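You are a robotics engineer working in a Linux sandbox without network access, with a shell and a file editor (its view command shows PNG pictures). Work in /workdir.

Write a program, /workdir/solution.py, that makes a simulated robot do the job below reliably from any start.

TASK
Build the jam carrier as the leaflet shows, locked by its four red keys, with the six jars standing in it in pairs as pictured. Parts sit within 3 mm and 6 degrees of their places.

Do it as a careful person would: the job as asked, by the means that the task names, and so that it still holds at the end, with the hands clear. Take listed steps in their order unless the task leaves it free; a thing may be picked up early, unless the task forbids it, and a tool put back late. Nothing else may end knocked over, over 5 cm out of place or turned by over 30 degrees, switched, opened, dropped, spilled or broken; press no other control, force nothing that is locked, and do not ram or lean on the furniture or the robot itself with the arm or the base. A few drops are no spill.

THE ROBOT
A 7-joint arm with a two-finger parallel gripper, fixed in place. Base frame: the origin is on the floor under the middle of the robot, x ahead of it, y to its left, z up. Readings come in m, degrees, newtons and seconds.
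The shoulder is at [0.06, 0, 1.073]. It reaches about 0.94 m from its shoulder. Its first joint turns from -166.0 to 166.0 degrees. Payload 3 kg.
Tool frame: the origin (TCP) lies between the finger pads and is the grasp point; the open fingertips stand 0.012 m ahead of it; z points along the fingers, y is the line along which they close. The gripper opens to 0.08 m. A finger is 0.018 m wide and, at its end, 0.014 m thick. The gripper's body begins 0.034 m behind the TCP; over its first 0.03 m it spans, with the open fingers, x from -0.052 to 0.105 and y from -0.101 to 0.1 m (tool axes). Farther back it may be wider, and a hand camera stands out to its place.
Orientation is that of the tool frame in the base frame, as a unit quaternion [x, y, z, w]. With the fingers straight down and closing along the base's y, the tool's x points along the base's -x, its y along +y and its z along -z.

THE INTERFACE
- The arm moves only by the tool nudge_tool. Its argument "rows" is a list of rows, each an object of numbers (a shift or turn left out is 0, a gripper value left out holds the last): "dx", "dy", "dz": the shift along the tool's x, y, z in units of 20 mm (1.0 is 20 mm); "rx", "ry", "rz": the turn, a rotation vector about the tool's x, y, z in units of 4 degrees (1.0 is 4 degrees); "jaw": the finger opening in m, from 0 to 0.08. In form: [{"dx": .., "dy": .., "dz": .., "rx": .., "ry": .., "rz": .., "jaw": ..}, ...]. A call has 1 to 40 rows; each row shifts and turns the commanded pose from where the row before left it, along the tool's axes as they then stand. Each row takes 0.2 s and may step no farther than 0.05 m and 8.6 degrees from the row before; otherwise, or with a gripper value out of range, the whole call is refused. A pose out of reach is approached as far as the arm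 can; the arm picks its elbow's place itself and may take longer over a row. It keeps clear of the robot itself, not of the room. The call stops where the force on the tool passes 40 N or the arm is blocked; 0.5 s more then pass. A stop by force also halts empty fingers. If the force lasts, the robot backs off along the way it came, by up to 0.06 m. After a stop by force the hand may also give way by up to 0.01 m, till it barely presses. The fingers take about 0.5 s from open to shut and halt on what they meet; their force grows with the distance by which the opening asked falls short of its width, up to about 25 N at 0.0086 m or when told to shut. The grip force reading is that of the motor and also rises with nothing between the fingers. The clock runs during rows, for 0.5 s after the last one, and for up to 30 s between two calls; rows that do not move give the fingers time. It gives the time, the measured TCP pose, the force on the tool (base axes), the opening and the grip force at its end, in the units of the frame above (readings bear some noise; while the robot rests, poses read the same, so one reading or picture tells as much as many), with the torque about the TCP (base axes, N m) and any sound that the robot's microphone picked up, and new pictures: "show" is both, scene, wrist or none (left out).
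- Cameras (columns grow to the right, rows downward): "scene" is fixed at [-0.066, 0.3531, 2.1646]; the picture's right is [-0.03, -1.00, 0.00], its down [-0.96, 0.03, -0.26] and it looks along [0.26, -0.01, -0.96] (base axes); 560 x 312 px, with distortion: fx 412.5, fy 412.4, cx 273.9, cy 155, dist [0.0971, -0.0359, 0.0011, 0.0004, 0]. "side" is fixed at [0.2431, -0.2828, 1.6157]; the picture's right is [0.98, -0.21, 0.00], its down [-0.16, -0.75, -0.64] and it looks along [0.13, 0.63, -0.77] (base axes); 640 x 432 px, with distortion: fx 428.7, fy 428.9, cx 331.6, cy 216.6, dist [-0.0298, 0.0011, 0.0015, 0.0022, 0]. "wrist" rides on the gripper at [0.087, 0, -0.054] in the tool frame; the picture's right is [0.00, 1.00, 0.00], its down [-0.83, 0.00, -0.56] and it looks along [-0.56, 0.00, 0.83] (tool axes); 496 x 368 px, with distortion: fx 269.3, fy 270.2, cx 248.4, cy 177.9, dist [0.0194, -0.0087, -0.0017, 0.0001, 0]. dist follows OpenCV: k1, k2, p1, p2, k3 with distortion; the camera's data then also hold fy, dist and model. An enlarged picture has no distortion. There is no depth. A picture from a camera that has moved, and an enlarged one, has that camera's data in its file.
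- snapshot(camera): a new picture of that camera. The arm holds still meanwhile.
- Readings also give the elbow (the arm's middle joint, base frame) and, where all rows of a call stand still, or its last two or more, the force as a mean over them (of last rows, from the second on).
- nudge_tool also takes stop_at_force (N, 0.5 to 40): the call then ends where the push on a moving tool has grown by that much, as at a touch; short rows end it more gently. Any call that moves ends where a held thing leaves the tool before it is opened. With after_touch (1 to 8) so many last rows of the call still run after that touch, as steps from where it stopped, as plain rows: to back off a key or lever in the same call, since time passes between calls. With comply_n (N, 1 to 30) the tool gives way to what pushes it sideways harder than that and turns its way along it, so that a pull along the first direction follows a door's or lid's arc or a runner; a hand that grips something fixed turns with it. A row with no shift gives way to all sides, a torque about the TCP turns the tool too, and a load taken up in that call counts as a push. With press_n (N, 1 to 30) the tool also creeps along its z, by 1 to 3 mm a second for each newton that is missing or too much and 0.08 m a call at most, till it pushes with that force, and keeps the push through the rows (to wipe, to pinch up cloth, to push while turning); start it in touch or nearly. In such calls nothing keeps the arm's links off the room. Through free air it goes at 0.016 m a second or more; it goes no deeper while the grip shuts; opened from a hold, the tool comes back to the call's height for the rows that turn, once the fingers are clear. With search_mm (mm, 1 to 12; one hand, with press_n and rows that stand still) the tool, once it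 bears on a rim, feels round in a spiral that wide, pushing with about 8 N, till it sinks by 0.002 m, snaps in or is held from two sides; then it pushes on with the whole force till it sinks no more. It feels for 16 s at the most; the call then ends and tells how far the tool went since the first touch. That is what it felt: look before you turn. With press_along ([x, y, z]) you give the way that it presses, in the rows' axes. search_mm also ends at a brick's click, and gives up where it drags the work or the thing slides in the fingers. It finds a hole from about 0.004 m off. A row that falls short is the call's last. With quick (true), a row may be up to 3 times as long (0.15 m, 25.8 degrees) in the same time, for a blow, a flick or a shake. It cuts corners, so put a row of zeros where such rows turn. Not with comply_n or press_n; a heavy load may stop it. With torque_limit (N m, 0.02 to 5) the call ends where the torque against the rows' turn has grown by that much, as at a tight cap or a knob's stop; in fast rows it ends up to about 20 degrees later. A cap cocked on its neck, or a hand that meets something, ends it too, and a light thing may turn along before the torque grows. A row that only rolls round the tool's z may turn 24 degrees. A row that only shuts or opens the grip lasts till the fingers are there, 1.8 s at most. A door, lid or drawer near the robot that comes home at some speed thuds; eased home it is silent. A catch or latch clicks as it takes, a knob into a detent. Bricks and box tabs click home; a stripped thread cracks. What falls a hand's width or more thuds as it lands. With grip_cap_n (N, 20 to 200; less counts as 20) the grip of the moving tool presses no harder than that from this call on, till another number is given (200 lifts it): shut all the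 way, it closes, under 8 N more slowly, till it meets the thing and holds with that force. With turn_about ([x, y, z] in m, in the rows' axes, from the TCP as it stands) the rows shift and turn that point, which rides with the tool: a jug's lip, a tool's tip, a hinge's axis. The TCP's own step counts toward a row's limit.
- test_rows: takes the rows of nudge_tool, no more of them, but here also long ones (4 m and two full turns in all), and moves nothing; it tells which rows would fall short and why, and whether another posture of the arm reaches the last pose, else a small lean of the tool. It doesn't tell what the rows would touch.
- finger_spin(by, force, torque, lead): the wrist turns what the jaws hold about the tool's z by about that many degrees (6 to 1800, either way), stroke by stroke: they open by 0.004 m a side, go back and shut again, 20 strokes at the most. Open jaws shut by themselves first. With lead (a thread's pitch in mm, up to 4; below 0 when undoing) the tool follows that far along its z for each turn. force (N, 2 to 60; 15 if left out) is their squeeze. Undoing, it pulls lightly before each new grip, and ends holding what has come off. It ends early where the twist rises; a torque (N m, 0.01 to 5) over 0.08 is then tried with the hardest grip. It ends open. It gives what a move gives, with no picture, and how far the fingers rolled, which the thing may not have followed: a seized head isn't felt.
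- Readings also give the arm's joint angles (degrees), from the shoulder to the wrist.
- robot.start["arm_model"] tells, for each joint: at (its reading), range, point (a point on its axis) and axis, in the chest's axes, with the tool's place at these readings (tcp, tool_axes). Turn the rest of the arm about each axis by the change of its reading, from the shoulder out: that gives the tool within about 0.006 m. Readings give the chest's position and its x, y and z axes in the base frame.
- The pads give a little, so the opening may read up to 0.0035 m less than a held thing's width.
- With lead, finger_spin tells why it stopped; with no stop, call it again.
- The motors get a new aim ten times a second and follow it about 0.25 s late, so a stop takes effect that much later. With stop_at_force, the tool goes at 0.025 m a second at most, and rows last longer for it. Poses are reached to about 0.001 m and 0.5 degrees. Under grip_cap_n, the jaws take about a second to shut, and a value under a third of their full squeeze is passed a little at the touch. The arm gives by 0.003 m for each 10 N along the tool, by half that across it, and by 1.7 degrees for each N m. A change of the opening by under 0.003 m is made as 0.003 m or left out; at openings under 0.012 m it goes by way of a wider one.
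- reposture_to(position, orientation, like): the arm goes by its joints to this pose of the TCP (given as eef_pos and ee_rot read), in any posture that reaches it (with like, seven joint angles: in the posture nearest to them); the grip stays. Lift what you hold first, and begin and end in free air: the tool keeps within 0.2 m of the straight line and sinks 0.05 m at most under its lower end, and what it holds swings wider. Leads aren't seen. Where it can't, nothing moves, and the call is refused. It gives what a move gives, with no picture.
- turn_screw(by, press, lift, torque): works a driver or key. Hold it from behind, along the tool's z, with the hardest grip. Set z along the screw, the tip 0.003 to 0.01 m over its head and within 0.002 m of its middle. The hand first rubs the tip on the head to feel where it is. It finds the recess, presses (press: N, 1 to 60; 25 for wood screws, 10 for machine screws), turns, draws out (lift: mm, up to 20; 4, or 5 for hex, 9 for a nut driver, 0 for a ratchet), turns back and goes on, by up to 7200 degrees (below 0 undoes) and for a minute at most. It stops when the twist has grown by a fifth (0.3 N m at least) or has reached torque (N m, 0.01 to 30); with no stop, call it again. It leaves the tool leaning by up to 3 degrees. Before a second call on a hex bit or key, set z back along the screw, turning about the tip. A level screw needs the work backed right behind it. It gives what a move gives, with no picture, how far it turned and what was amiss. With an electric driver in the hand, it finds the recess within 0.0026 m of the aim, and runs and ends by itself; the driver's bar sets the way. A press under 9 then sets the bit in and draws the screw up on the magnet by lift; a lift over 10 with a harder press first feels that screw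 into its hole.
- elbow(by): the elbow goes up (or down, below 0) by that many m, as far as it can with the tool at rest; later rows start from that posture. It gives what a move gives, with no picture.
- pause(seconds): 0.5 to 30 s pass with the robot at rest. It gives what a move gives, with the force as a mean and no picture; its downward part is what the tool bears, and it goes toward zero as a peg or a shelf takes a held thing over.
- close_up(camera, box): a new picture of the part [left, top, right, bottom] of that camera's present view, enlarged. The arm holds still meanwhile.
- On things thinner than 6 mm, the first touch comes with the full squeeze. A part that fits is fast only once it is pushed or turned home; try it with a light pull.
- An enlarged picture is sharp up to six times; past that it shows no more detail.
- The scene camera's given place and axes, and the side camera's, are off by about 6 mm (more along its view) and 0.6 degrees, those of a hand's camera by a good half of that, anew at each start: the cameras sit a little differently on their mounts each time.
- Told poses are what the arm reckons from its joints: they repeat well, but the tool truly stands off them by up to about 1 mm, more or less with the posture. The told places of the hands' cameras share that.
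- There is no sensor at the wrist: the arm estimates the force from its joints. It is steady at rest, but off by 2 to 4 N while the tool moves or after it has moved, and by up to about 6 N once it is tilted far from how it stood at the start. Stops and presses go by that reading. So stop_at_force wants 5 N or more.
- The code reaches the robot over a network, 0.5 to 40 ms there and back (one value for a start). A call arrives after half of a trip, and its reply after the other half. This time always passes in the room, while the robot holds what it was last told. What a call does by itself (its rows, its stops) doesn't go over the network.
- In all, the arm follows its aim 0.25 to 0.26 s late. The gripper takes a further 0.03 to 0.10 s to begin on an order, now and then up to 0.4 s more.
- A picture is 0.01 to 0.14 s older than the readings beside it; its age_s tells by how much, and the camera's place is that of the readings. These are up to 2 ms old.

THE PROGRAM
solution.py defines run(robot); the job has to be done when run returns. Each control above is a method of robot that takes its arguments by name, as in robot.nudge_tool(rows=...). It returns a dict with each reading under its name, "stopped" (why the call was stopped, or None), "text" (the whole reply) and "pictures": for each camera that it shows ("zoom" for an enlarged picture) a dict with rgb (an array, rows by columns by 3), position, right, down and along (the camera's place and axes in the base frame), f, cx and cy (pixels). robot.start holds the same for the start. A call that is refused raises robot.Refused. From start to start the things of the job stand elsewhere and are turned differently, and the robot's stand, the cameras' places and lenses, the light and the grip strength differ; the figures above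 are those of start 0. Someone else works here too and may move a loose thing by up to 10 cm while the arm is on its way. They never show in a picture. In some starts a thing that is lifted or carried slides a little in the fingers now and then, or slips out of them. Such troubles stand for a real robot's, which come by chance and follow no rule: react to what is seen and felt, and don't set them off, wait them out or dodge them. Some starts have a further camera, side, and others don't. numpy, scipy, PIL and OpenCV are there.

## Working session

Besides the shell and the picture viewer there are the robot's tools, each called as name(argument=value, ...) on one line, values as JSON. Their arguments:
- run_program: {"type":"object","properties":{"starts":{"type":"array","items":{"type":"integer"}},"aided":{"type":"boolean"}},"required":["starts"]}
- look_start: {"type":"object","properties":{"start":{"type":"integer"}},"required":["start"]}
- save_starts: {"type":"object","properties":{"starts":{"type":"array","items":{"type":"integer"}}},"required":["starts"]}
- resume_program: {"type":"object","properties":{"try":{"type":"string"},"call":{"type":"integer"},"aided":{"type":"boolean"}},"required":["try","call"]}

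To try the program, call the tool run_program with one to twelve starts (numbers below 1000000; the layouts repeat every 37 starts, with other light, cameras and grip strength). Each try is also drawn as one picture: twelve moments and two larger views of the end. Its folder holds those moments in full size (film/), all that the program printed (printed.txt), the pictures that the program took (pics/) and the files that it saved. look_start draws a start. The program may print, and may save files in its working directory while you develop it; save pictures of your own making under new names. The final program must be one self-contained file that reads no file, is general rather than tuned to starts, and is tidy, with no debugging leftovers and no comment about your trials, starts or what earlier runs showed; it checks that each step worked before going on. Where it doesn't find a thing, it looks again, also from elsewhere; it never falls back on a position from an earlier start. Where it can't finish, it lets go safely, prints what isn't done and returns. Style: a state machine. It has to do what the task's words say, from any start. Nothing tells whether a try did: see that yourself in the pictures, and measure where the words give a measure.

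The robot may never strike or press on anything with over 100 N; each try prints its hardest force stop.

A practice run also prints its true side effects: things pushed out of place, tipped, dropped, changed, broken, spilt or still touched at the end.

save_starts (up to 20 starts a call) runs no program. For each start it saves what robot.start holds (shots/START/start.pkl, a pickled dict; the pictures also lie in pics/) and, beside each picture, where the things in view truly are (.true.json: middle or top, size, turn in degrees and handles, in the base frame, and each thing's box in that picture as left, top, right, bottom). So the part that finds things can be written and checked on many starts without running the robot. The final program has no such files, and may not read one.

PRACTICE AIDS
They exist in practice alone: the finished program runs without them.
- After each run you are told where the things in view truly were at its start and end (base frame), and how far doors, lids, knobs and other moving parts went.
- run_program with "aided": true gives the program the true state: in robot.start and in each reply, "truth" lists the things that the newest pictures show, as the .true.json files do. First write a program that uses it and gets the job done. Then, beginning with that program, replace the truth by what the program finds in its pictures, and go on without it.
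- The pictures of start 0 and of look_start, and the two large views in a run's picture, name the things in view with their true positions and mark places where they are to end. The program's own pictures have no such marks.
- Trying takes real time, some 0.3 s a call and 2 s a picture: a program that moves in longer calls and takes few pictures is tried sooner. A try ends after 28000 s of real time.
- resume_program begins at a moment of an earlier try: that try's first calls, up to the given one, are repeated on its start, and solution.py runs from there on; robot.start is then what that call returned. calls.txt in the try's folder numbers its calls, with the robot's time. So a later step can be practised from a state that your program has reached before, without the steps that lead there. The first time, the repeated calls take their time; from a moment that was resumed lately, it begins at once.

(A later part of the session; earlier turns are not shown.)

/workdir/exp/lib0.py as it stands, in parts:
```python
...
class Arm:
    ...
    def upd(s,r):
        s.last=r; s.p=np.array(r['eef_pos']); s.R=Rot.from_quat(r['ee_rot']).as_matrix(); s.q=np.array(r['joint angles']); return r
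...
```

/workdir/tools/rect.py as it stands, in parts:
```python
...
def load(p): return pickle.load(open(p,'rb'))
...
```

View /tmp/m1.png

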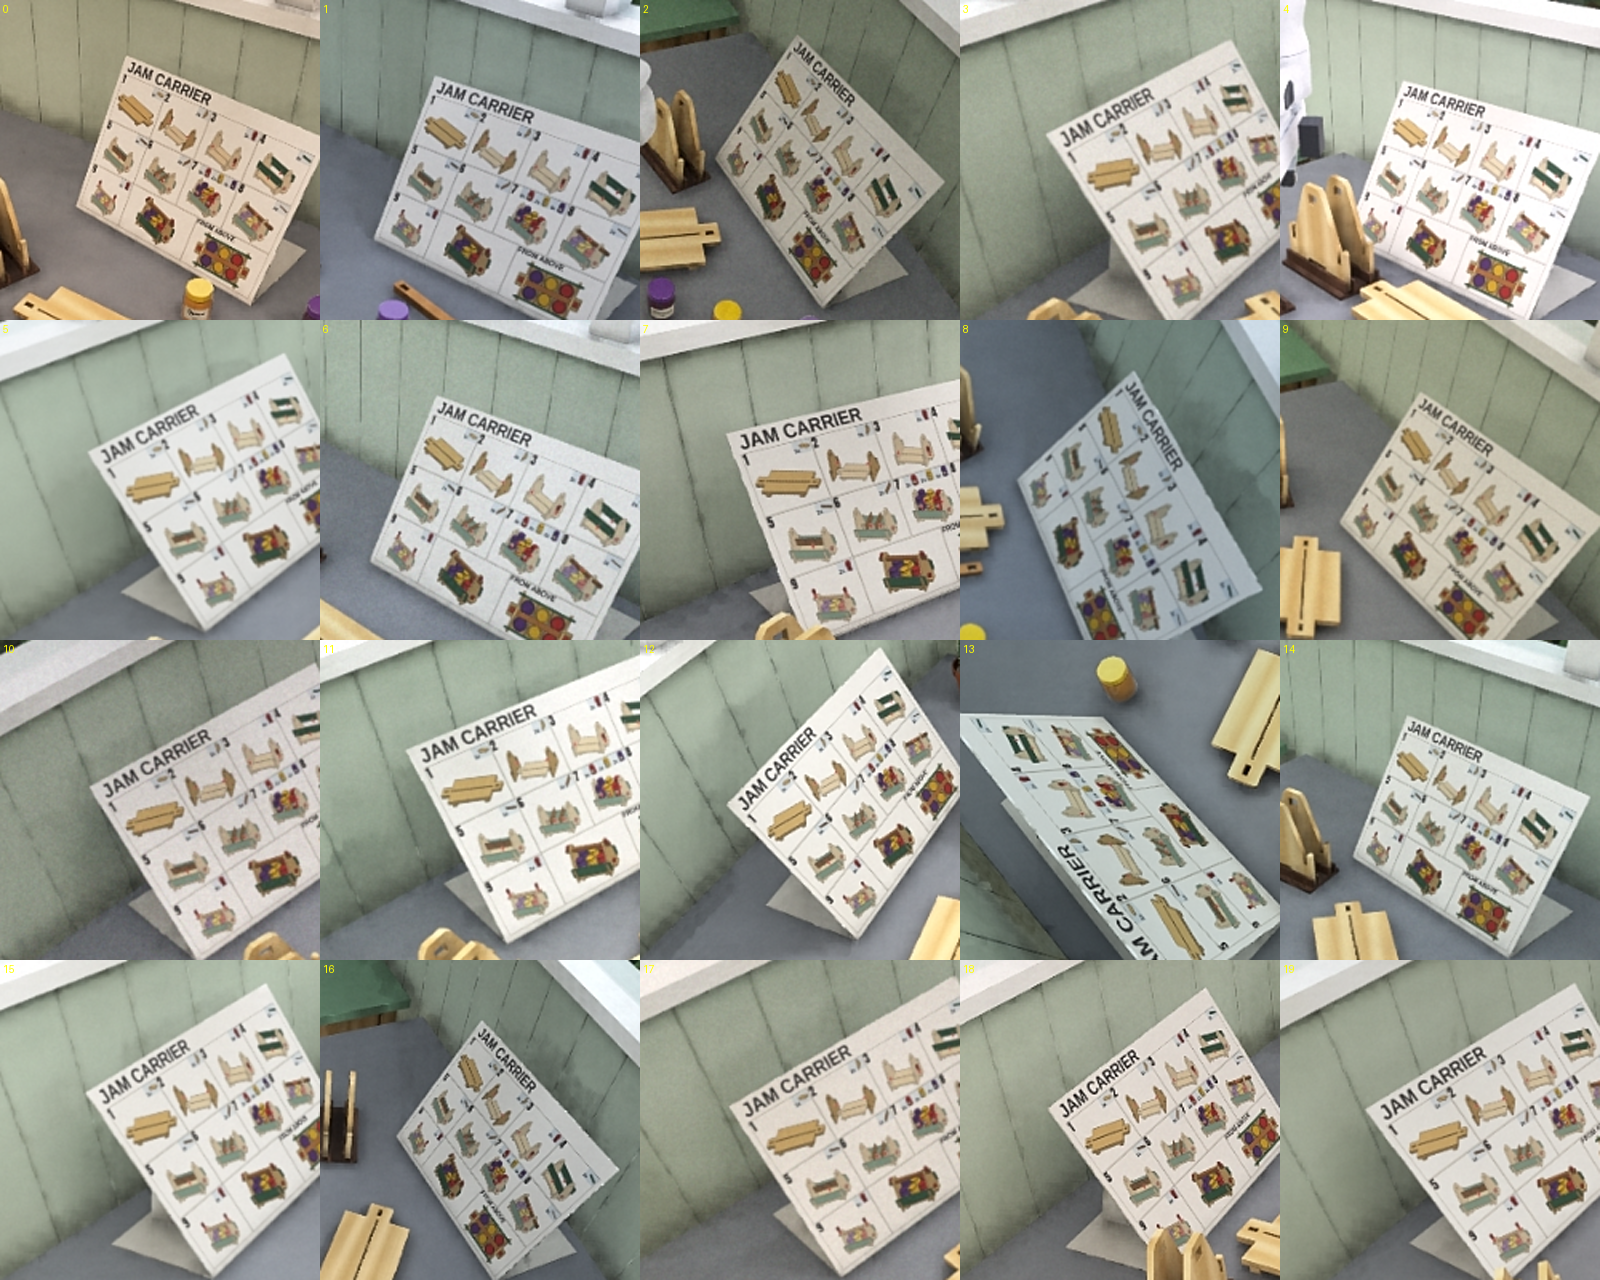

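run_program(starts=[4,5,7], aided=true)

```text
start 4: the program ran to its end; ended at 53 s after 67 calls; force stops 0; side effects: none; picture: runs/005_start4/film.png
truly, at the start (base frame, m): carrier floor middle [0.534, 0.508, 0.752], turned 133.0 degrees; carrier end middle [0.354, 0.66, 0.827], turned -45.0 degrees; carrier side middle [0.198, 0.614, 0.771], turned -50.0 degrees; short divider middle [0.092, 0.616, 0.766], turned -50.0 degrees; carrier end middle [0.39, 0.695, 0.827], turned -45.0 degrees; carrier side middle [0.229, 0.64, 0.771], turned -50.0 degrees; short divider middle [0.183, 0.508, 0.766], turned -50.0 degrees; long divider middle [0.168, 0.588, 0.769], turned -50.0 degrees; handle bar middle [0.409, 0.352, 0.748], turned -174.0 degrees; wooden key middle [0.467, 0.245, 0.759], turned -59.0 degrees; wooden key middle [0.51, 0.111, 0.759], turned 58.0 degrees; wooden key middle [0.514, 0.072, 0.759], turned -83.0 degrees; wooden key middle [0.687, 0.106, 0.759], turned -137.0 degrees; damson jam jar middle [0.723, 0.219, 0.777], turned -94.0 degrees; damson jam jar middle [0.574, 0.279, 0.777], turned -133.0 degrees; quince jam jar middle [0.696, 0.019, 0.777], turned -35.0 degrees
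truly, at the end (base frame, m): carrier floor middle [0.534, 0.508, 0.752], turned 133.0 degrees; carrier end middle [0.354, 0.66, 0.827], turned -45.0 degrees; carrier side middle [0.198, 0.614, 0.771], turned -50.0 degrees; short divider middle [0.092, 0.616, 0.766], turned -50.0 degrees; carrier end middle [0.39, 0.695, 0.827], turned -45.0 degrees; carrier side middle [0.229, 0.64, 0.771], turned -50.0 degrees; short divider middle [0.183, 0.508, 0.766], turned -50.0 degrees; long divider middle [0.168, 0.588, 0.769], turned -50.0 degrees; handle bar middle [0.409, 0.352, 0.748], turned -174.0 degrees; wooden key middle [0.467, 0.245, 0.759], turned -59.0 degrees; wooden key middle [0.51, 0.111, 0.759], turned 58.0 degrees; wooden key middle [0.514, 0.072, 0.759], turned -83.0 degrees; wooden key middle [0.687, 0.106, 0.759], turned -137.0 degrees; damson jam jar middle [0.723, 0.219, 0.777], turned -94.0 degrees; damson jam jar middle [0.574, 0.279, 0.777], turned -133.0 degrees; quince jam jar middle [0.696, 0.019, 0.777], turned -35.0 degrees
1, -0.2] [0.31, 0.25, -0.13] 26.9 None
dz-0.3 [ 0.1 -0.3 -0.9] [0. 0. 0.] [1.1, -0.9, 0.1] [0.11, 0.13, -0.18] 27.7 None
dz-0.3 [0.  0.1 0.1] [0. 0. 0.] [1.1, -1.0, 0.0] [0.12, 0.14, -0.18] 28.4 None
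rx+0.2 [0. 0. 0.] [0. 0. 0.] [1.1, -0.8, 0.0] [0.1, 0.13, -0.18] 29.1 None
rx+0.2 [0. 0. 0.] [0. 0. 0.] [1.1, -0.9, 0.1] [0.12, 0.13, -0.18] 29.8 None
rx+0.2 [ 0.2 -0.7 -0.2] [0.69 0.   0.  ] [0.2, -1.7, -0.8] [0.26, 0.2, 0.01] 30.6 None
rx+0.2 [-0.1  0.   0. ] [ 0.   -0.11  0.  ] [0.2, -1.9, -0.8] [0.27, 0.2, 0.0] 31.3 None
rx+0.2 [-0.  -0.  -0.1] [0. 0. 0.] [0.2, -1.9, -0.8] [0.27, 0.21, 0.0] 32.0 None
rx-0.2 [0. 0. 0.] [0. 0. 0.] [0.2, -1.8, -0.8] [0.26, 0.2, 0.01] 32.7 None
rx-0.2 [0. 0. 0.] [0. 0. 0.] [0.2, -1.9, -0.9] [0.27, 0.2, 0.0] 33.5 None
rx-0.2 [0. 0. 0.] [0. 0. 0.] [0.1, -1.8, -1.0] [0.27, 0.19, 0.0] 34.2 None
rx-0.2 [-0.1 -0.1 -0.1] [-0.69  0.11  0.  ] [-0.6, 0.3, 1.1] [0.03, 0.21, 0.08] 34.9 None
rx-0.2 [0.1 0.  0.2] [0. 0. 0.] [-0.5, 0.5, 1.2] [0.01, 0.22, 0.08] 35.6 None
rz+0.2 [ 0.   0.  -0.1] [0. 0. 0.] [-0.4, 0.4, 1.0] [0.02, 0.24, 0.08] 36.4 None
rz+0.2 [-0.1 -0.1  0. ] [0.   0.   0.46] [-1.0, 0.2, -0.2] [0.11, 0.15, -0.02] 37.1 None
rz+0.2 [ 0.1 -0.   0.1] [0. 0. 0.] [-0.9, 0.1, -0.4] [0.12, 0.16, -0.02] 37.8 None
rz+0.2 [0. 0. 0.] [0. 0. 0.] [-1.0, 0.2, -0.2] [0.11, 0.14, -0.02] 38.5 None
rz+0.2 [-0.1  0.   0. ] [0.   0.   0.57] [0.0, -1.5, 1.0] [0.21, 0.23, 0.03] 39.2 None
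rz-0.2 [0. 0. 0.] [0. 0. 0.] [0.0, -1.5, 0.9] [0.21, 0.24, 0.03] 40.0 None
rz-0.2 [ 0.   0.1 -0.1] [ 0.    0.   -0.57] [-0.3, -1.1, 0.4] [0.16, 0.27, 0.0] 40.7 None
rz-0.2 [-0.  -0.1  0.1] [0. 0. 0.] [-0.2, -1.0, 0.4] [0.16, 0.29, 0.0] 41.4 None
rz-0.2 [0. 0. 0.] [ 0.    0.   -0.46] [1.3, -1.4, -0.1] [0.16, 0.34, -0.01] 42.1 None
rz-0.2 [0. 0. 0.] [0. 0. 0.] [1.6, -1.5, 0.0] [0.17, 0.37, -0.01] 42.9 None
dz+10 [-0.1  0.2  9.9] [0. 0. 0.] [1.3, -1.3, 1.0] [-0.01, 0.11, 0.04] 44.4 None
zero [ 0.   0.  -0.1] [0. 0. 0.] [1.2, -1.3, 1.2] [0.01, 0.1, 0.05] 45.5 None
dz-10 [  0.   -0.2 -10.3] [0. 0. 0.] [1.7, -1.1, 0.1] [0.26, 0.33, -0.28] 47.0 None
zero [0.  0.1 0.1] [0. 0. 0.] [1.7, -1.0, 0.1] [0.26, 0.34, -0.28] 48.2 None
dz+10 [-0.2  0.2 10.2] [0. 0. 0.] [1.1, -1.3, -0.2] [0.19, -0.13, -0.1] 49.7 None
zero [ 0.   0.1 -0.2] [0. 0. 0.] [1.1, -1.2, -0.1] [0.19, -0.13, -0.1] 50.8 None
dz-10 [-0.1  0.  -9.9] [0. 0. 0.] [0.8, -0.6, -0.5] [0.15, -0.01, -0.18] 52.3 None
zero [0.  0.  0.1] [0. 0. 0.] [0.8, -0.7, -0.6] [0.15, 0.0, -0.18] 53.5 None
real 47.05348205566406 14:01:26

start 5: the program ran to its end; ended at 53 s after 67 calls; force stops 0; side effects: none; picture: runs/005_start5/film.png
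truly, at the start (base frame, m): carrier floor middle [0.44, 0.484, 0.752], turned 136.0 degrees; carrier end middle [0.254, 0.722, 0.827], turned -32.0 degrees; carrier side middle [0.109, 0.682, 0.771], turned -40.0 degrees; short divider middle [0.003, 0.666, 0.766], turned -40.0 degrees; carrier end middle [0.28, 0.765, 0.827], turned -32.0 degrees; carrier side middle [0.135, 0.712, 0.771], turned -40.0 degrees; short divider middle [0.113, 0.575, 0.766], turned -40.0 degrees; long divider middle [0.084, 0.651, 0.769], turned -40.0 degrees; handle bar middle [0.279, 0.374, 0.748], turned -44.0 degrees; wooden key middle [0.556, 0.263, 0.759], turned 126.0 degrees; wooden key middle [0.391, 0.266, 0.759], turned 69.0 degrees; wooden key middle [0.496, 0.306, 0.759], turned 53.0 degrees; wooden key middle [0.565, 0.089, 0.763], turned -45.0 degrees; damson jam jar middle [0.679, 0.278, 0.777], turned -80.0 degrees; damson jam jar middle [0.623, 0.342, 0.777], turned 47.0 degrees; quince jam jar middle [0.721, 0.131, 0.777], turned 118.0 degrees
truly, at the end (base frame, m): carrier floor middle [0.44, 0.484, 0.752], turned 136.0 degrees; carrier end middle [0.254, 0.722, 0.827], turned -32.0 degrees; carrier side middle [0.109, 0.682, 0.771], turned -40.0 degrees; short divider middle [0.003, 0.666, 0.766], turned -40.0 degrees; carrier end middle [0.28, 0.765, 0.827], turned -32.0 degrees; carrier side middle [0.135, 0.712, 0.771], turned -40.0 degrees; short divider middle [0.113, 0.575, 0.766], turned -40.0 degrees; long divider middle [0.084, 0.651, 0.769], turned -40.0 degrees; handle bar middle [0.279, 0.374, 0.748], turned -44.0 degrees; wooden key middle [0.556, 0.263, 0.759], turned 126.0 degrees; wooden key middle [0.391, 0.266, 0.759], turned 69.0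 degrees; wooden key middle [0.496, 0.306, 0.759], turned 53.0 degrees; wooden key middle [0.565, 0.089, 0.763], turned -45.0 degrees; damson jam jar middle [0.679, 0.278, 0.777], turned -80.0 degrees; damson jam jar middle [0.623, 0.342, 0.777], turned 47.0 degrees; quince jam jar middle [0.721, 0.131, 0.777], turned 118.0 degrees
 [0.8, -0.2, 1.3] [-0.07, 0.25, -0.1] 27.6 None
dz-0.3 [-0.   0.1  0.1] [0. 0. 0.] [0.8, -0.1, 1.3] [-0.08, 0.25, -0.1] 28.4 None
rx+0.2 [ 0.  -0.1  0. ] [0. 0. 0.] [0.7, -0.1, 1.5] [-0.09, 0.25, -0.1] 29.1 None
rx+0.2 [ 0.1  0.  -0.2] [0.46 0.   0.  ] [-0.5, -0.9, 1.0] [0.24, 0.15, 0.08] 29.8 None
rx+0.2 [ 0.  -0.1  0. ] [0. 0. 0.] [-0.5, -0.8, 0.9] [0.23, 0.15, 0.07] 30.5 None
rx+0.2 [-0.   0.1 -0. ] [0. 0. 0.] [-0.5, -0.7, 0.9] [0.22, 0.15, 0.08] 31.2 None
rx+0.2 [-0.1  0.1 -0.1] [ 0.57  0.   -0.  ] [0.4, -0.2, 0.0] [-0.11, -0.03, 0.03] 32.0 None
rx-0.2 [0.1 0.  0.1] [0. 0. 0.] [0.3, 0.1, 0.0] [-0.15, -0.03, 0.04] 32.7 None
rx-0.2 [ 0.  -0.3  0. ] [-0.57  0.    0.11] [0.6, -0.2, 0.0] [-0.02, 0.18, -0.15] 33.4 None
rx-0.2 [ 0.   0.1 -0. ] [0. 0. 0.] [0.5, -0.3, -0.1] [0.0, 0.16, -0.15] 34.1 None
rx-0.2 [0. 0. 0.] [-0.   -0.   -0.11] [0.6, -0.3, 0.0] [0.0, 0.17, -0.16] 34.9 None
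rx-0.2 [-0.1 -0.   0. ] [-0.46  0.    0.11] [0.8, -0.1, 0.4] [-0.01, 0.31, -0.06] 35.6 None
rz+0.2 [ 0.1 -0.1  0. ] [0. 0. 0.] [0.8, 0.1, 0.5] [-0.03, 0.31, -0.06] 36.3 None
rz+0.2 [-0.1  0.   0. ] [0.   0.   0.46] [0.6, -0.2, 0.7] [0.01, 0.26, -0.01] 37.0 None
rz+0.2 [ 0.1 -0.   0. ] [ 0.    0.   -0.11] [0.7, -0.1, 0.6] [0.0, 0.27, -0.02] 37.8 None
rz+0.2 [-0.1  0.   0. ] [0.   0.   0.11] [0.4, -0.4, 0.7] [0.02, 0.24, -0.02] 38.5 None
rz+0.2 [0. 0. 0.] [0.   0.   0.57] [0.4, -0.1, 0.7] [0.01, 0.16, -0.04] 39.2 None
rz-0.2 [0. 0. 0.] [ 0.    0.   -0.11] [0.3, 0.0, 0.9] [0.01, 0.15, -0.05] 39.9 None
rz-0.2 [0. 0. 0.] [ 0.    0.   -0.57] [0.2, 0.9, 1.0] [-0.19, 0.11, -0.04] 40.6 None
rz-0.2 [0. 0. 0.] [0. 0. 0.] [-0.1, 0.8, 1.1] [-0.17, 0.09, -0.04] 41.4 None
rz-0.2 [0. 0. 0.] [0. 0. 0.] [0.0, 0.8, 1.1] [-0.17, 0.1, -0.03] 42.1 None
rz-0.2 [ 0.1 -0.   0. ] [ 0.    0.   -0.34] [0.4, 0.8, 0.6] [-0.26, 0.22, -0.02] 42.8 None
dz+10 [-0.1  0.2 10.1] [0. 0. 0.] [-0.2, 1.2, 2.0] [0.12, 0.09, 0.02] 44.3 None
zero [ 0.1  0.  -0.2] [0. 0. 0.] [-0.3, 1.2, 1.6] [0.12, 0.09, 0.02] 45.5 None
dz-10 [ 0.1 -0.1 -9.8] [0. 0. 0.] [-0.8, 1.2, -0.2] [-0.08, 0.03, -0.06] 47.0 None
zero [-0.1  0.   0.2] [0. 0. 0.] [-0.8, 1.4, -0.1] [-0.09, 0.02, -0.06] 48.1 None
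dz+10 [ 0.  -0.1 10.2] [0. 0. 0.] [0.6, 0.5, 1.6] [0.03, 0.09, 0.06] 49.6 None
zero [ 0.   0.  -0.2] [0. 0. 0.] [0.6, 0.6, 1.6] [0.01, 0.09, 0.06] 50.7 None
dz-10 [ 0.3  0.2 -9.7] [0. 0. 0.] [0.7, -0.1, 0.5] [-0.03, 0.06, -0.23] 52.2 None
zero [0.  0.  0.1] [0. 0. 0.] [0.5, -0.2, 0.6] [-0.02, 0.04, -0.25] 53.4 None
real 45.91987323760986 14:01:18

start 7: the program ran to its end; ended at 55 s after 67 calls; force stops 0; side effects: none; picture: runs/005_start7/film.png
truly, at the start (base frame, m): carrier floor middle [0.298, 0.382, 0.752], turned 152.0 degrees; carrier end middle [0.179, 0.654, 0.827], turned -33.0 degrees; carrier side middle [0.052, 0.597, 0.771], turned -50.0 degrees; short divider middle [-0.055, 0.599, 0.766], turned -50.0 degrees; carrier end middle [0.206, 0.696, 0.827], turned -33.0 degrees; carrier side middle [0.083, 0.623, 0.771], turned -50.0 degrees; short divider middle [0.037, 0.491, 0.766], turned -50.0 degrees; long divider middle [0.022, 0.571, 0.769], turned -50.0 degrees; handle bar middle [0.175, 0.313, 0.748], turned -47.0 degrees; wooden key middle [0.368, 0.128, 0.759], turned -105.0 degrees; wooden key middle [0.368, 0.207, 0.759], turned 94.0 degrees; wooden key middle [0.449, 0.005, 0.759], turned -124.0 degrees; wooden key middle [0.56, -0.026, 0.759], turned -142.0 degrees; damson jam jar middle [0.625, 0.218, 0.777], turned 132.0 degrees; damson jam jar middle [0.471, 0.231, 0.777], turned 94.0 degrees; quince jam jar middle [0.58, 0.068, 0.777], turned 63.0 degrees
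truly, at the end (base frame, m): carrier floor middle [0.298, 0.382, 0.752], turned 152.0 degrees; carrier end middle [0.179, 0.654, 0.827], turned -33.0 degrees; carrier side middle [0.052, 0.597, 0.771], turned -50.0 degrees; short divider middle [-0.055, 0.599, 0.766], turned -50.0 degrees; carrier end middle [0.206, 0.696, 0.827], turned -33.0 degrees; carrier side middle [0.083, 0.623, 0.771], turned -50.0 degrees; short divider middle [0.037, 0.491, 0.766], turned -50.0 degrees; long divider middle [0.022, 0.571, 0.769], turned -50.0 degrees; handle bar middle [0.175, 0.313, 0.748], turned -47.0 degrees; wooden key middle [0.368, 0.128, 0.759], turned -105.0 degrees; wooden key middle [0.368, 0.207, 0.759], turned 94.0 degrees; wooden key middle [0.449, 0.005, 0.759], turned -124.0 degrees; wooden key middle [0.56, -0.026, 0.759], turned -142.0 degrees; damson jam jar middle [0.625, 0.218, 0.777], turned 132.0 degrees; damson jam jar middle [0.471, 0.231, 0.777], turned 94.0 degrees; quince jam jar middle [0.58, 0.068, 0.777], turned 63.0 degrees
0.8, 0.5, -2.0] [-0.01, -0.1, 0.04] 27.6 None
dz-0.3 [ 0.2  0.  -1.2] [0. 0. 0.] [-0.5, -0.1, -1.3] [0.06, -0.13, -0.08] 28.3 None
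dz-0.3 [0.  0.  0.1] [0. 0. 0.] [-0.5, -0.2, -1.6] [0.06, -0.13, -0.09] 29.1 None
rx+0.2 [0.  0.1 0. ] [0. 0. 0.] [-0.5, -0.3, -1.6] [0.08, -0.13, -0.09] 29.8 None
rx+0.2 [ 0.  -0.1  0. ] [0. 0. 0.] [-0.3, -0.2, -1.5] [0.07, -0.12, -0.09] 30.5 None
rx+0.2 [0.  0.1 0. ] [0.69 0.11 0.  ] [-1.2, 0.1, -0.6] [-0.02, -0.06, 0.06] 31.3 None
rx+0.2 [-0.1  0.1 -0. ] [0. 0. 0.] [-1.2, 0.1, -1.1] [-0.02, -0.06, 0.07] 32.0 None
rx+0.2 [0. 0. 0.] [0. 0. 0.] [-1.2, 0.1, -1.0] [-0.03, -0.05, 0.07] 32.8 None
rx-0.2 [0. 0. 0.] [0. 0. 0.] [-1.1, 0.1, -0.8] [-0.02, -0.05, 0.07] 33.5 None
rx-0.2 [0. 0. 0.] [0. 0. 0.] [-1.1, -0.1, -1.0] [0.0, -0.05, 0.07] 34.2 None
rx-0.2 [0. 0. 0.] [0. 0. 0.] [-1.1, 0.1, -0.8] [-0.03, -0.04, 0.07] 35.0 None
rx-0.2 [ 0.  -0.2 -0.1] [-0.69 -0.11  0.  ] [-0.8, 0.4, 0.2] [-0.02, -0.06, 0.13] 35.7 None
rx-0.2 [0.1 0.  0.1] [0. 0. 0.] [-0.6, 0.6, 0.3] [-0.05, -0.05, 0.13] 36.5 None
rz+0.2 [0. 0. 0.] [0. 0. 0.] [-0.8, 0.4, 0.3] [-0.03, -0.06, 0.13] 37.2 None
rz+0.2 [0. 0. 0.] [0.   0.   0.46] [0.5, 0.4, -0.4] [-0.02, 0.09, 0.05] 37.9 None
rz+0.2 [0. 0. 0.] [0. 0. 0.] [0.6, 0.4, -0.3] [-0.02, 0.09, 0.05] 38.7 None
rz+0.2 [0. 0. 0.] [0. 0. 0.] [0.5, 0.6, -0.2] [-0.04, 0.08, 0.06] 39.4 None
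rz+0.2 [0. 0. 0.] [0.   0.   0.57] [-0.4, 0.1, -1.5] [0.02, 0.03, 0.01] 40.2 None
rz-0.2 [0. 0. 0.] [0. 0. 0.] [-0.1, 0.2, -1.5] [-0.01, 0.06, 0.01] 40.9 None
rz-0.2 [0. 0. 0.] [ 0.    0.   -0.57] [1.0, 1.1, -0.5] [-0.1, 0.11, 0.01] 41.6 None
rz-0.2 [0. 0. 0.] [0. 0. 0.] [0.9, 1.2, -0.5] [-0.1, 0.11, 0.0] 42.4 None
rz-0.2 [0. 0. 0.] [0. 0. 0.] [0.9, 1.2, -0.6] [-0.11, 0.1, 0.0] 43.1 None
rz-0.2 [0. 0. 0.] [ 0.    0.   -0.46] [2.0, -0.1, -1.6] [0.02, 0.22, 0.03] 43.9 None
dz+10 [-0.2  0.2  9.8] [0. 0. 0.] [-0.6, 0.8, 2.3] [0.01, -0.03, 0.21] 45.4 None
zero [ 0.   0.  -0.2] [0. 0. 0.] [-0.9, 0.7, 2.5] [0.02, -0.06, 0.21] 46.5 None
dz-10 [ 0.1 -0.1 -9.7] [0. 0. 0.] [-2.1, 0.6, -1.0] [0.04, -0.23, -0.13] 48.1 None
zero [0.  0.1 0. ] [0. 0. 0.] [-1.9, 0.9, -1.3] [0.02, -0.22, -0.13] 49.2 None
dz+10 [ 0.   0.  10.5] [0. 0. 0.] [-0.9, 0.9, 1.7] [0.02, -0.22, 0.13] 50.8 None
zero [ 0.   0.  -0.2] [0. 0. 0.] [-0.7, 0.9, 1.8] [0.02, -0.2, 0.12] 51.9 None
dz-10 [  0.1   0.  -10.2] [0. 0. 0.] [1.0, 2.0, 0.2] [-0.06, 0.21, -0.02] 53.4 None
zero [-0.1  0.   0. ] [0. 0. 0.] [0.7, 1.9, 0.3] [-0.06, 0.18, -0.01] 54.6 None
real 46.70559000968933 14:01:25
```

```bash
cd /workdir; ls runs; tail -qn1 runs/*start[457]/printed.txt; cat runs/*start4/printed.txt | cut -c1-90
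```

```text
002_start0
003_start0
004_start0
005_start4
005_start5
005_start7
real 47.05348205566406 14:01:26
real 45.91987323760986 14:01:18
real 46.70559000968933 14:01:25
go [0.3752 0.3393 1.    ] err [ 0.  -0.2 -0.1] 0.0 q [ 4.650e+01 -9.000e+00  6.000e-01  1.
  4.700e+01] F [0.1, -1.8, 1.9] t 0.8
zero [ 0.1  0.  -0.1] [0. 0. 0.] [0.2, -1.5, 1.6] [0.32, 0.05, -0.03] 1.5 None
zero [ 0.   0.  -0.1] [0. 0. 0.] [0.2, -1.5, 1.5] [0.31, 0.05, -0.03] 2.2 None
dx+0.3 [0. 0. 0.] [0. 0. 0.] [0.2, -1.4, 1.5] [0.3, 0.05, -0.03] 2.9 None
dx+0.3 [0. 0. 0.] [0. 0. 0.] [0.3, -1.5, 1.5] [0.31, 0.06, -0.03] 3.6 None
dx+0.3 [ 1.5  0.2 -0.3] [0. 0. 0.] [1.1, -2.1, 0.1] [0.45, 0.22, -0.17] 4.4 None
dx+0.3 [-0.1 -0.1  0.2] [0. 0. 0.] [1.1, -1.9, 0.0] [0.44, 0.21, -0.17] 5.1 None
dx+0.3 [0. 0. 0.] [0. 0. 0.] [0.9, -2.0, 0.1] [0.44, 0.2, -0.17] 5.8 None
dx+0.3 [ 0.   0.  -0.1] [0. 0. 0.] [1.0, -1.9, 0.2] [0.43, 0.2, -0.18] 6.5 None
dx-0.3 [0. 0. 0.] [0. 0. 0.] [0.9, -2.0, 0.1] [0.44, 0.2, -0.17] 7.3 None
dx-0.3 [0. 0. 0.] [0. 0. 0.] [1.2, -1.8, 0.0] [0.42, 0.22, -0.18] 8.0 None
dx-0.3 [0. 0. 0.] [0. 0. 0.] [1.1, -1.9, 0.0] [0.43, 0.22, -0.17] 8.7 None
dx-0.3 [0. 0. 0.] [0. 0. 0.] [1.2, -1.9, 0.1] [0.43, 0.22, -0.17] 9.4 None
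dx-0.3 [-1.5  0.   0.2] [0. 0. 0.] [1.1, -1.0, 0.8] [0.34, 0.17, -0.17] 10.2 None
dx-0.3 [ 0.   0.1 -0.2] [0. 0. 0.] [1.1, -1.1, 1.0] [0.34, 0.16, -0.17] 10.9 None
dy+0.3 [0.  0.  0.1] [0. 0. 0.] [1.2, -1.1, 0.9] [0.34, 0.18, -0.17] 11.6 None
dy+0.3 [0. 0. 0.] [0. 0. 0.] [1.2, -1.1, 1.0] [0.34, 0.18, -0.17] 12.3 None
dy+0.3 [0.2 1.3 0.1] [0. 0. 0.] [1.4, -1.2, 0.8] [0.39, 0.04, -0.18] 13.1 None
dy+0.3 [-0.1  0.   0. ] [0. 0. 0.] [1.3, -1.4, 0.8] [0.41, 0.04, -0.19] 13.8 None
dy+0.3 [0. 0. 0.] [0. 0. 0.] [1.4, -1.4, 0.8] [0.41, 0.04, -0.18] 14.5 None
dy+0.3 [0. 0. 0.] [0. 0. 0.] [1.3, -1.3, 0.7] [0.4, 0.03, -0.18] 15.2 None
dy-0.3 [0. 0. 0.] [0. 0. 0.] [1.4, -1.4, 1.0] [0.4, 0.04, -0.19] 15.9 None
dy-0.3 [0. 0. 0.] [0. 0. 0.] [1.4, -1.4, 0.7] [0.41, 0.04, -0.18] 16.7 None
dy-0.3 [0. 0. 0.] [0. 0. 0.] [1.4, -1.5, 0.9] [0.42, 0.05, -0.19] 17.4 None
dy-0.3 [ 0.3 -0.7  0. ] [0. 0. 0.] [-0.7, -1.7, 0.0] [0.36, 0.06, -0.3] 18.3 None
dy-0.3 [0.1 0.1 0. ] [0. 0. 0.] [-0.7, -1.8, 0.2] [0.37, 0.06, -0.3] 19.0 None
dy-0.3 [0. 0. 0.] [0. 0. 0.] [-0.6, -1.9, 0.2] [0.38, 0.07, -0.3] 19.7 None
dz+0.3 [0. 0. 0.] [0. 0. 0.] [-0.7, -1.9, 0.1] [0.37, 0.06, -0.3] 20.4 None
dz+0.3 [0. 0. 0.] [0. 0. 0.] [-0.7, -1.8, 0.2] [0.37, 0.07, -0.3] 21.2 None
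dz+0.3 [-1.  -0.7  1.2] [0. 0. 0.] [0.1, -0.1, 2.3] [0.19, 0.04, -0.23] 21.9 None
dz+0.3 [ 0.1  0.1 -0.1] [0. 0. 0.] [-0.1, -0.1, 2.3] [0.19, 0.02, -0.23] 22.6 None
dz+0.3 [0. 0. 0.] [0. 0. 0.] [0.1, -0.1, 2.3] [0.19, 0.04, -0.23] 23.3 None
dz+0.3 [-0.2  0.   0.9] [0. 0. 0.] [1.8, -1.7, 1.3] [0.22, 0.22, -0.1] 24.1 None
dz-0.3 [ 0.   0.  -0.1] [0. 0. 0.] [2.0, -1.7, 1.2] [0.22, 0.25, -0.11] 24.8 None
dz-0.3 [ 0.6  0.6 -0.8] [0. 0. 0.] [2.7, -2.1, -0.1] [0.3, 0.26, -0.14] 25.5 None
dz-0.3 [0.  0.  0.1] [0. 0. 0.] [2.7, -2.1, -0.3] [0.31, 0.26, -0.14] 26.2 None
dz-0.3 [ 0.   0.  -0.1] [0. 0. 0.] [2.7, -2.1, -0.2] [0.31, 0.25, -0.13] 26.9 None
dz-0.3 [ 0.1 -0.3 -0.9] [0. 0. 0.] [1.1, -0.9, 0.1] [0.11, 0.13, -0.18] 27.7 None
dz-0.3 [0.  0.1 0.1] [0. 0. 0.] [1.1, -1.0, 0.0] [0.12, 0.14, -0.18] 28.4 None
rx+0.2 [0. 0. 0.] [0. 0. 0.] [1.1, -0.8, 0.0] [0.1, 0.13, -0.18] 29.1 None
rx+0.2 [0. 0. 0.] [0. 0. 0.] [1.1, -0.9, 0.1] [0.12, 0.13, -0.18] 29.8 None
rx+0.2 [ 0.2 -0.7 -0.2] [0.69 0.   0.  ] [0.2, -1.7, -0.8] [0.26, 0.2, 0.01] 30.6 None
rx+0.2 [-0.1  0.   0. ] [ 0.   -0.11  0.  ] [0.2, -1.9, -0.8] [0.27, 0.2, 0.0] 31.3 None
rx+0.2 [-0.  -0.  -0.1] [0. 0. 0.] [0.2, -1.9, -0.8] [0.27, 0.21, 0.0] 32.0 None
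rx-0.2 [0. 0. 0.] [0. 0. 0.] [0.2, -1.8, -0.8] [0.26, 0.2, 0.01] 32.7 None
rx-0.2 [0. 0. 0.] [0. 0. 0.] [0.2, -1.9, -0.9] [0.27, 0.2, 0.0] 33.5 None
rx-0.2 [0. 0. 0.] [0. 0. 0.] [0.1, -1.8, -1.0] [0.27, 0.19, 0.0] 34.2 None
rx-0.2 [-0.1 -0.1 -0.1] [-0.69  0.11  0.  ] [-0.6, 0.3, 1.1] [0.03, 0.21, 0.08] 34.9 None
rx-0.2 [0.1 0.  0.2] [0. 0. 0.] [-0.5, 0.5, 1.2] [0.01, 0.22, 0.08] 35.6 None
rz+0.2 [ 0.   0.  -0.1] [0. 0. 0.] [-0.4, 0.4, 1.0] [0.02, 0.24, 0.08] 36.4 None
rz+0.2 [-0.1 -0.1  0. ] [0.   0.   0.46] [-1.0, 0.2, -0.2] [0.11, 0.15, -0.02] 37.1 None
rz+0.2 [ 0.1 -0.   0.1] [0. 0. 0.] [-0.9, 0.1, -0.4] [0.12, 0.16, -0.02] 37.8 None
rz+0.2 [0. 0. 0.] [0. 0. 0.] [-1.0, 0.2, -0.2] [0.11, 0.14, -0.02] 38.5 None
rz+0.2 [-0.1  0.   0. ] [0.   0.   0.57] [0.0, -1.5, 1.0] [0.21, 0.23, 0.03] 39.2 None
rz-0.2 [0. 0. 0.] [0. 0. 0.] [0.0, -1.5, 0.9] [0.21, 0.24, 0.03] 40.0 None
rz-0.2 [ 0.   0.1 -0.1] [ 0.    0.   -0.57] [-0.3, -1.1, 0.4] [0.16, 0.27, 0.0] 40.7 None
rz-0.2 [-0.  -0.1  0.1] [0. 0. 0.] [-0.2, -1.0, 0.4] [0.16, 0.29, 0.0] 41.4 None
rz-0.2 [0. 0. 0.] [ 0.    0.   -0.46] [1.3, -1.4, -0.1] [0.16, 0.34, -0.01] 42.1 None
rz-0.2 [0. 0. 0.] [0. 0. 0.] [1.6, -1.5, 0.0] [0.17, 0.37, -0.01] 42.9 None
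dz+10 [-0.1  0.2  9.9] [0. 0. 0.] [1.3, -1.3, 1.0] [-0.01, 0.11, 0.04] 44.4 None
zero [ 0.   0.  -0.1] [0. 0. 0.] [1.2, -1.3, 1.2] [0.01, 0.1, 0.05] 45.5 None
dz-10 [  0.   -0.2 -10.3] [0. 0. 0.] [1.7, -1.1, 0.1] [0.26, 0.33, -0.28] 47.0 None
zero [0.  0.1 0.1] [0. 0. 0.] [1.7, -1.0, 0.1] [0.26, 0.34, -0.28] 48.2 None
dz+10 [-0.2  0.2 10.2] [0. 0. 0.] [1.1, -1.3, -0.2] [0.19, -0.13, -0.1] 49.7 None
zero [ 0.   0.1 -0.2] [0. 0. 0.] [1.1, -1.2, -0.1] [0.19, -0.13, -0.1] 50.8 None
dz-10 [-0.1  0.  -9.9] [0. 0. 0.] [0.8, -0.6, -0.5] [0.15, -0.01, -0.18] 52.3 None
zero [0.  0.  0.1] [0. 0. 0.] [0.8, -0.7, -0.6] [0.15, 0.0, -0.18] 53.5 None
real 47.05348205566406 14:01:26
```

```bash
cd /workdir; cat > exp/e4.py <<'EOF'
def run(robot):
    A=Arm(robot); rng=np.random.default_rng(1); L=[]
    cp,cR=A.p.copy(),A.R.copy()
    def call(tag,rows,**kw):
        nonlocal cp,cR
        rows=[{k:float(v) for k,v in r.items()} for r in rows]
        for w in rows:
            cp=cp+cR@np.array([w.get(k,0) for k in('dx','dy','dz')])*0.02
            cR=cR@Rot.from_rotvec(np.radians([4*w.get(k,0) for k in('rx','ry','rz')])).as_matrix()
        r=A.upd(robot.nudge_tool(rows=rows,**kw))
        L.append((tag,cR.T@(A.p-cp)*1000,np.degrees(Rot.from_matrix(cR.T@A.R).as_rotvec()),r['wrist_force'],r['clock'],A.q))
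    def mv(d,n=1,w=(0,0,0)): return [dict(dx=d[0]/20/n,dy=d[1]/20/n,dz=d[2]/20/n,rx=w[0]/4/n,ry=w[1]/4/n,rz=w[2]/4/n)]*n
    call('init',mv([0,0,40],2))
    for tag,n,ln in [('3mm1',1,3),('10mm1',1,10),('10mm2',2,10),('10mm4',4,10),('10mm20',20,10),('40mm1',1,40)]:
        for i in range(4):
            d=rng.normal(size=3); d*=ln/np.linalg.norm(d)
            call(tag,mv(d,n)); call(tag,mv(-d,n))
    for i in range(8): call('outback_z',mv([0,0,-3])+mv([0,0,3]))
    for i in range(8): call('outback_rz',mv([0,0,-3],1,[0,0,1.5])+mv([0,0,3],1,[0,0,-1.5]))
    for i in range(8): call('outback_0',mv([0,0,-3],1,[0,0,1.5])+mv([0,0,0])+mv([0,0,3],1,[0,0,-1.5])+mv([0,0,0],2))
    for i in range(8): call('outback_fine',mv([0,0,-3],1,[0,0,1.5])+mv([0.2,0,3],1,[0,0,-1.4]))
    for i in range(4):
        call('saf',mv([0,0,10],2),stop_at_force=8); call('saf',mv([0,0,-10],2),stop_at_force=8)
    pickle.dump(L,open('L.pkl','wb'))
EOF
cat exp/lib0.py exp/e4.py > solution.py
```

```text
(no output)
```

run_program(starts=[4], aided=true)

```text
start 4: the program ran to its end; ended at 114 s after 89 calls; force stops 0; side effects: none; picture: runs/006_start4/film.png
truly, at the start (base frame, m): carrier floor middle [0.534, 0.508, 0.752], turned 133.0 degrees; carrier end middle [0.354, 0.66, 0.827], turned -45.0 degrees; carrier side middle [0.198, 0.614, 0.771], turned -50.0 degrees; short divider middle [0.092, 0.616, 0.766], turned -50.0 degrees; carrier end middle [0.39, 0.695, 0.827], turned -45.0 degrees; carrier side middle [0.229, 0.64, 0.771], turned -50.0 degrees; short divider middle [0.183, 0.508, 0.766], turned -50.0 degrees; long divider middle [0.168, 0.588, 0.769], turned -50.0 degrees; handle bar middle [0.409, 0.352, 0.748], turned -174.0 degrees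; wooden key middle [0.467, 0.245, 0.759], turned -59.0 degrees; wooden key middle [0.51, 0.111, 0.759], turned 58.0 degrees; wooden key middle [0.514, 0.072, 0.759], turned -83.0 degrees; wooden key middle [0.687, 0.106, 0.759], turned -137.0 degrees; damson jam jar middle [0.723, 0.219, 0.777], turned -94.0 degrees; damson jam jar middle [0.574, 0.279, 0.777], turned -133.0 degrees; quince jam jar middle [0.696, 0.019, 0.777], turned -35.0 degrees
truly, at the end (base frame, m): carrier floor middle [0.534, 0.508, 0.752], turned 133.0 degrees; carrier end middle [0.354, 0.66, 0.827], turned -45.0 degrees; carrier side middle [0.198, 0.614, 0.771], turned -50.0 degrees; short divider middle [0.092, 0.616, 0.766], turned -50.0 degrees; carrier end middle [0.39, 0.695, 0.827], turned -45.0 degrees; carrier side middle [0.229, 0.64, 0.771], turned -50.0 degrees; short divider middle [0.183, 0.508, 0.766], turned -50.0 degrees; long divider middle [0.168, 0.588, 0.769], turned -50.0 degrees; handle bar middle [0.409, 0.352, 0.748], turned -174.0 degrees; wooden key middle [0.467, 0.245, 0.759], turned -59.0 degrees; wooden key middle [0.51, 0.111, 0.759], turned 58.0 degrees; wooden key middle [0.514, 0.072, 0.759], turned -83.0 degrees; wooden key middle [0.687, 0.106, 0.759], turned -137.0 degrees; damson jam jar middle [0.723, 0.219, 0.777], turned -94.0 degrees; damson jam jar middle [0.574, 0.279, 0.777], turned -133.0 degrees; quince jam jar middle [0.696, 0.019, 0.777], turned -35.0 degrees
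```

```bash
cd /workdir; python3 - <<'EOF'
import pickle,glob,numpy as np
L=pickle.load(open(sorted(glob.glob('runs/*/L.pkl'))[-1],'rb'))
last=None;s=''
for t,e,w,f,c,q in L:
    if t!=last: print(s); s=t+': '; last=t
    s+='(%.1f %.1f %.1f|%.1f %.1f %.1f) '%(*e,*w)
print(s)
EOF
```

```text
init: (-0.1 -0.2 0.4|0.0 0.0 0.0) 
3mm1: (0.5 0.5 0.3|0.1 0.0 0.0) (0.3 0.4 -0.4|0.0 0.0 0.0) (0.1 -0.1 0.2|0.1 0.0 0.0) (0.3 0.1 -0.3|0.0 0.0 0.0) (0.3 0.1 0.1|0.1 0.0 0.0) (0.0 0.0 -0.3|0.0 0.0 0.0) (0.1 -0.0 -0.5|0.0 0.0 0.0) (0.1 0.0 -0.1|0.0 0.0 0.0) 
10mm1: (0.0 -0.8 -0.2|0.0 0.0 0.0) (0.1 -0.3 -0.4|0.0 0.0 0.0) (0.4 0.0 -0.4|0.0 0.0 0.0) (-0.3 -0.3 -0.6|0.0 0.0 0.0) (-0.0 0.2 -0.1|0.0 0.0 0.0) (0.0 -0.3 -0.6|0.0 -0.1 0.1) (-0.2 0.2 -0.3|0.1 0.0 0.0) (0.3 0.1 0.6|0.0 0.0 0.0) 
10mm2: (0.2 0.1 0.2|0.0 0.0 0.0) (-0.1 0.0 -0.4|0.0 0.0 0.0) (-0.3 0.1 0.4|0.0 0.0 0.0) (0.1 0.7 -0.1|0.0 0.0 0.0) (0.4 0.3 -0.1|0.0 0.0 0.0) (0.2 0.2 0.0|0.0 0.0 0.0) (0.2 -0.3 0.0|0.1 0.0 0.0) (0.1 -0.2 0.2|0.0 0.0 0.0) 
10mm4: (0.3 -0.5 -0.6|0.0 0.0 0.0) (-0.1 0.3 0.2|0.0 0.0 0.0) (0.4 0.0 0.2|0.0 0.0 0.0) (0.5 0.1 0.2|0.0 0.0 0.0) (0.5 -0.4 -0.4|0.0 0.0 0.0) (0.2 -0.3 0.1|0.0 0.0 0.0) (0.4 0.5 -0.2|0.0 0.0 0.0) (-0.4 -0.3 -0.1|0.0 0.0 0.0) 
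10mm20: (0.9 0.2 -1.1|0.0 0.0 0.0) (-0.1 0.4 -0.2|0.0 0.0 0.0) (1.1 -0.3 0.3|0.0 0.0 0.0) (0.3 0.2 -0.4|0.0 0.0 0.0) (0.4 0.2 0.7|0.0 0.0 0.0) (0.3 0.2 0.6|0.0 0.0 0.0) (0.1 -0.1 0.6|0.0 0.0 0.0) (0.5 -0.3 -0.3|0.0 0.0 0.0) 
40mm1: (0.4 0.2 -0.1|0.0 0.0 0.0) (-0.1 0.4 -0.3|0.0 0.0 0.0) (-0.6 0.0 -0.5|0.0 0.1 0.0) (0.2 -0.2 -0.3|0.0 -0.1 0.0) (0.4 0.3 0.4|0.1 0.0 0.0) (-0.4 -0.3 0.2|0.0 0.1 0.0) (-0.0 0.1 0.3|0.2 0.0 0.0) (0.1 -0.4 -0.1|-0.1 0.0 0.0) 
outback_z: (0.0 -0.2 -0.1|0.0 0.0 0.0) (0.0 -0.2 -0.1|0.0 0.0 0.0) (0.0 -0.1 -0.2|0.0 0.0 0.0) (0.0 -0.2 -0.5|0.0 0.0 0.0) (0.1 -0.2 -0.0|0.0 0.0 0.0) (0.2 0.1 -0.1|0.0 0.0 0.0) (0.2 0.1 -0.2|0.0 0.0 0.0) (0.2 0.0 0.2|0.0 0.0 0.0) 
outback_rz: (0.1 0.0 -0.1|0.0 0.0 0.0) (0.1 -0.1 -0.0|0.0 0.0 -0.0) (0.1 -0.1 -0.1|0.0 0.0 -0.0) (0.3 0.1 -0.5|0.0 -0.1 -0.0) (0.3 -0.0 -0.0|-0.0 -0.1 -0.0) (0.0 0.1 0.2|-0.0 -0.1 0.1) (0.0 0.0 -0.0|-0.0 -0.1 0.1) (0.0 0.0 -0.1|-0.0 -0.1 0.1) 
outback_0: (0.1 -0.0 -0.1|0.0 -0.1 0.3) (-0.1 0.0 -0.1|-0.0 -0.1 -0.0) (-0.3 0.0 -0.6|-0.1 -0.2 0.2) (-0.4 0.0 -0.3|-0.0 -0.1 -0.0) (-0.4 0.0 -0.1|-0.0 -0.2 -0.0) (-0.5 0.1 -0.2|-0.0 -0.2 0.1) (-0.2 -0.3 -0.2|-0.1 -0.2 -0.0) (-0.1 -0.3 -0.2|-0.1 -0.2 -0.0) 
outback_fine: (-0.3 -0.2 -0.2|-0.1 -0.2 -0.1) (-0.2 0.3 -0.5|0.3 -0.0 0.0) (-0.5 0.2 -0.3|0.2 -0.0 -0.1) (0.2 -0.4 0.2|0.3 -0.0 0.1) (-0.0 -0.3 -0.0|0.2 -0.0 0.1) (0.7 0.3 -0.3|0.2 -0.1 -0.0) (-0.0 -0.1 0.2|0.2 -0.1 -0.0) (-0.1 -0.2 -0.1|0.2 -0.1 -0.1) 
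saf: (-0.0 -0.5 -0.1|0.2 -0.1 -0.1) (-0.1 -0.4 -0.2|0.2 -0.1 -0.1) (0.0 -0.1 0.3|0.2 -0.1 -0.1) (-0.0 -0.2 0.5|0.2 -0.1 -0.1) (-0.1 -0.1 -0.0|0.2 -0.1 -0.1) (0.0 0.0 -0.1|0.2 -0.1 -0.1) (-0.2 -0.1 0.2|0.2 -0.1 -0.1) (-0.1 0.1 -0.1|0.2 -0.1 -0.1) 
```

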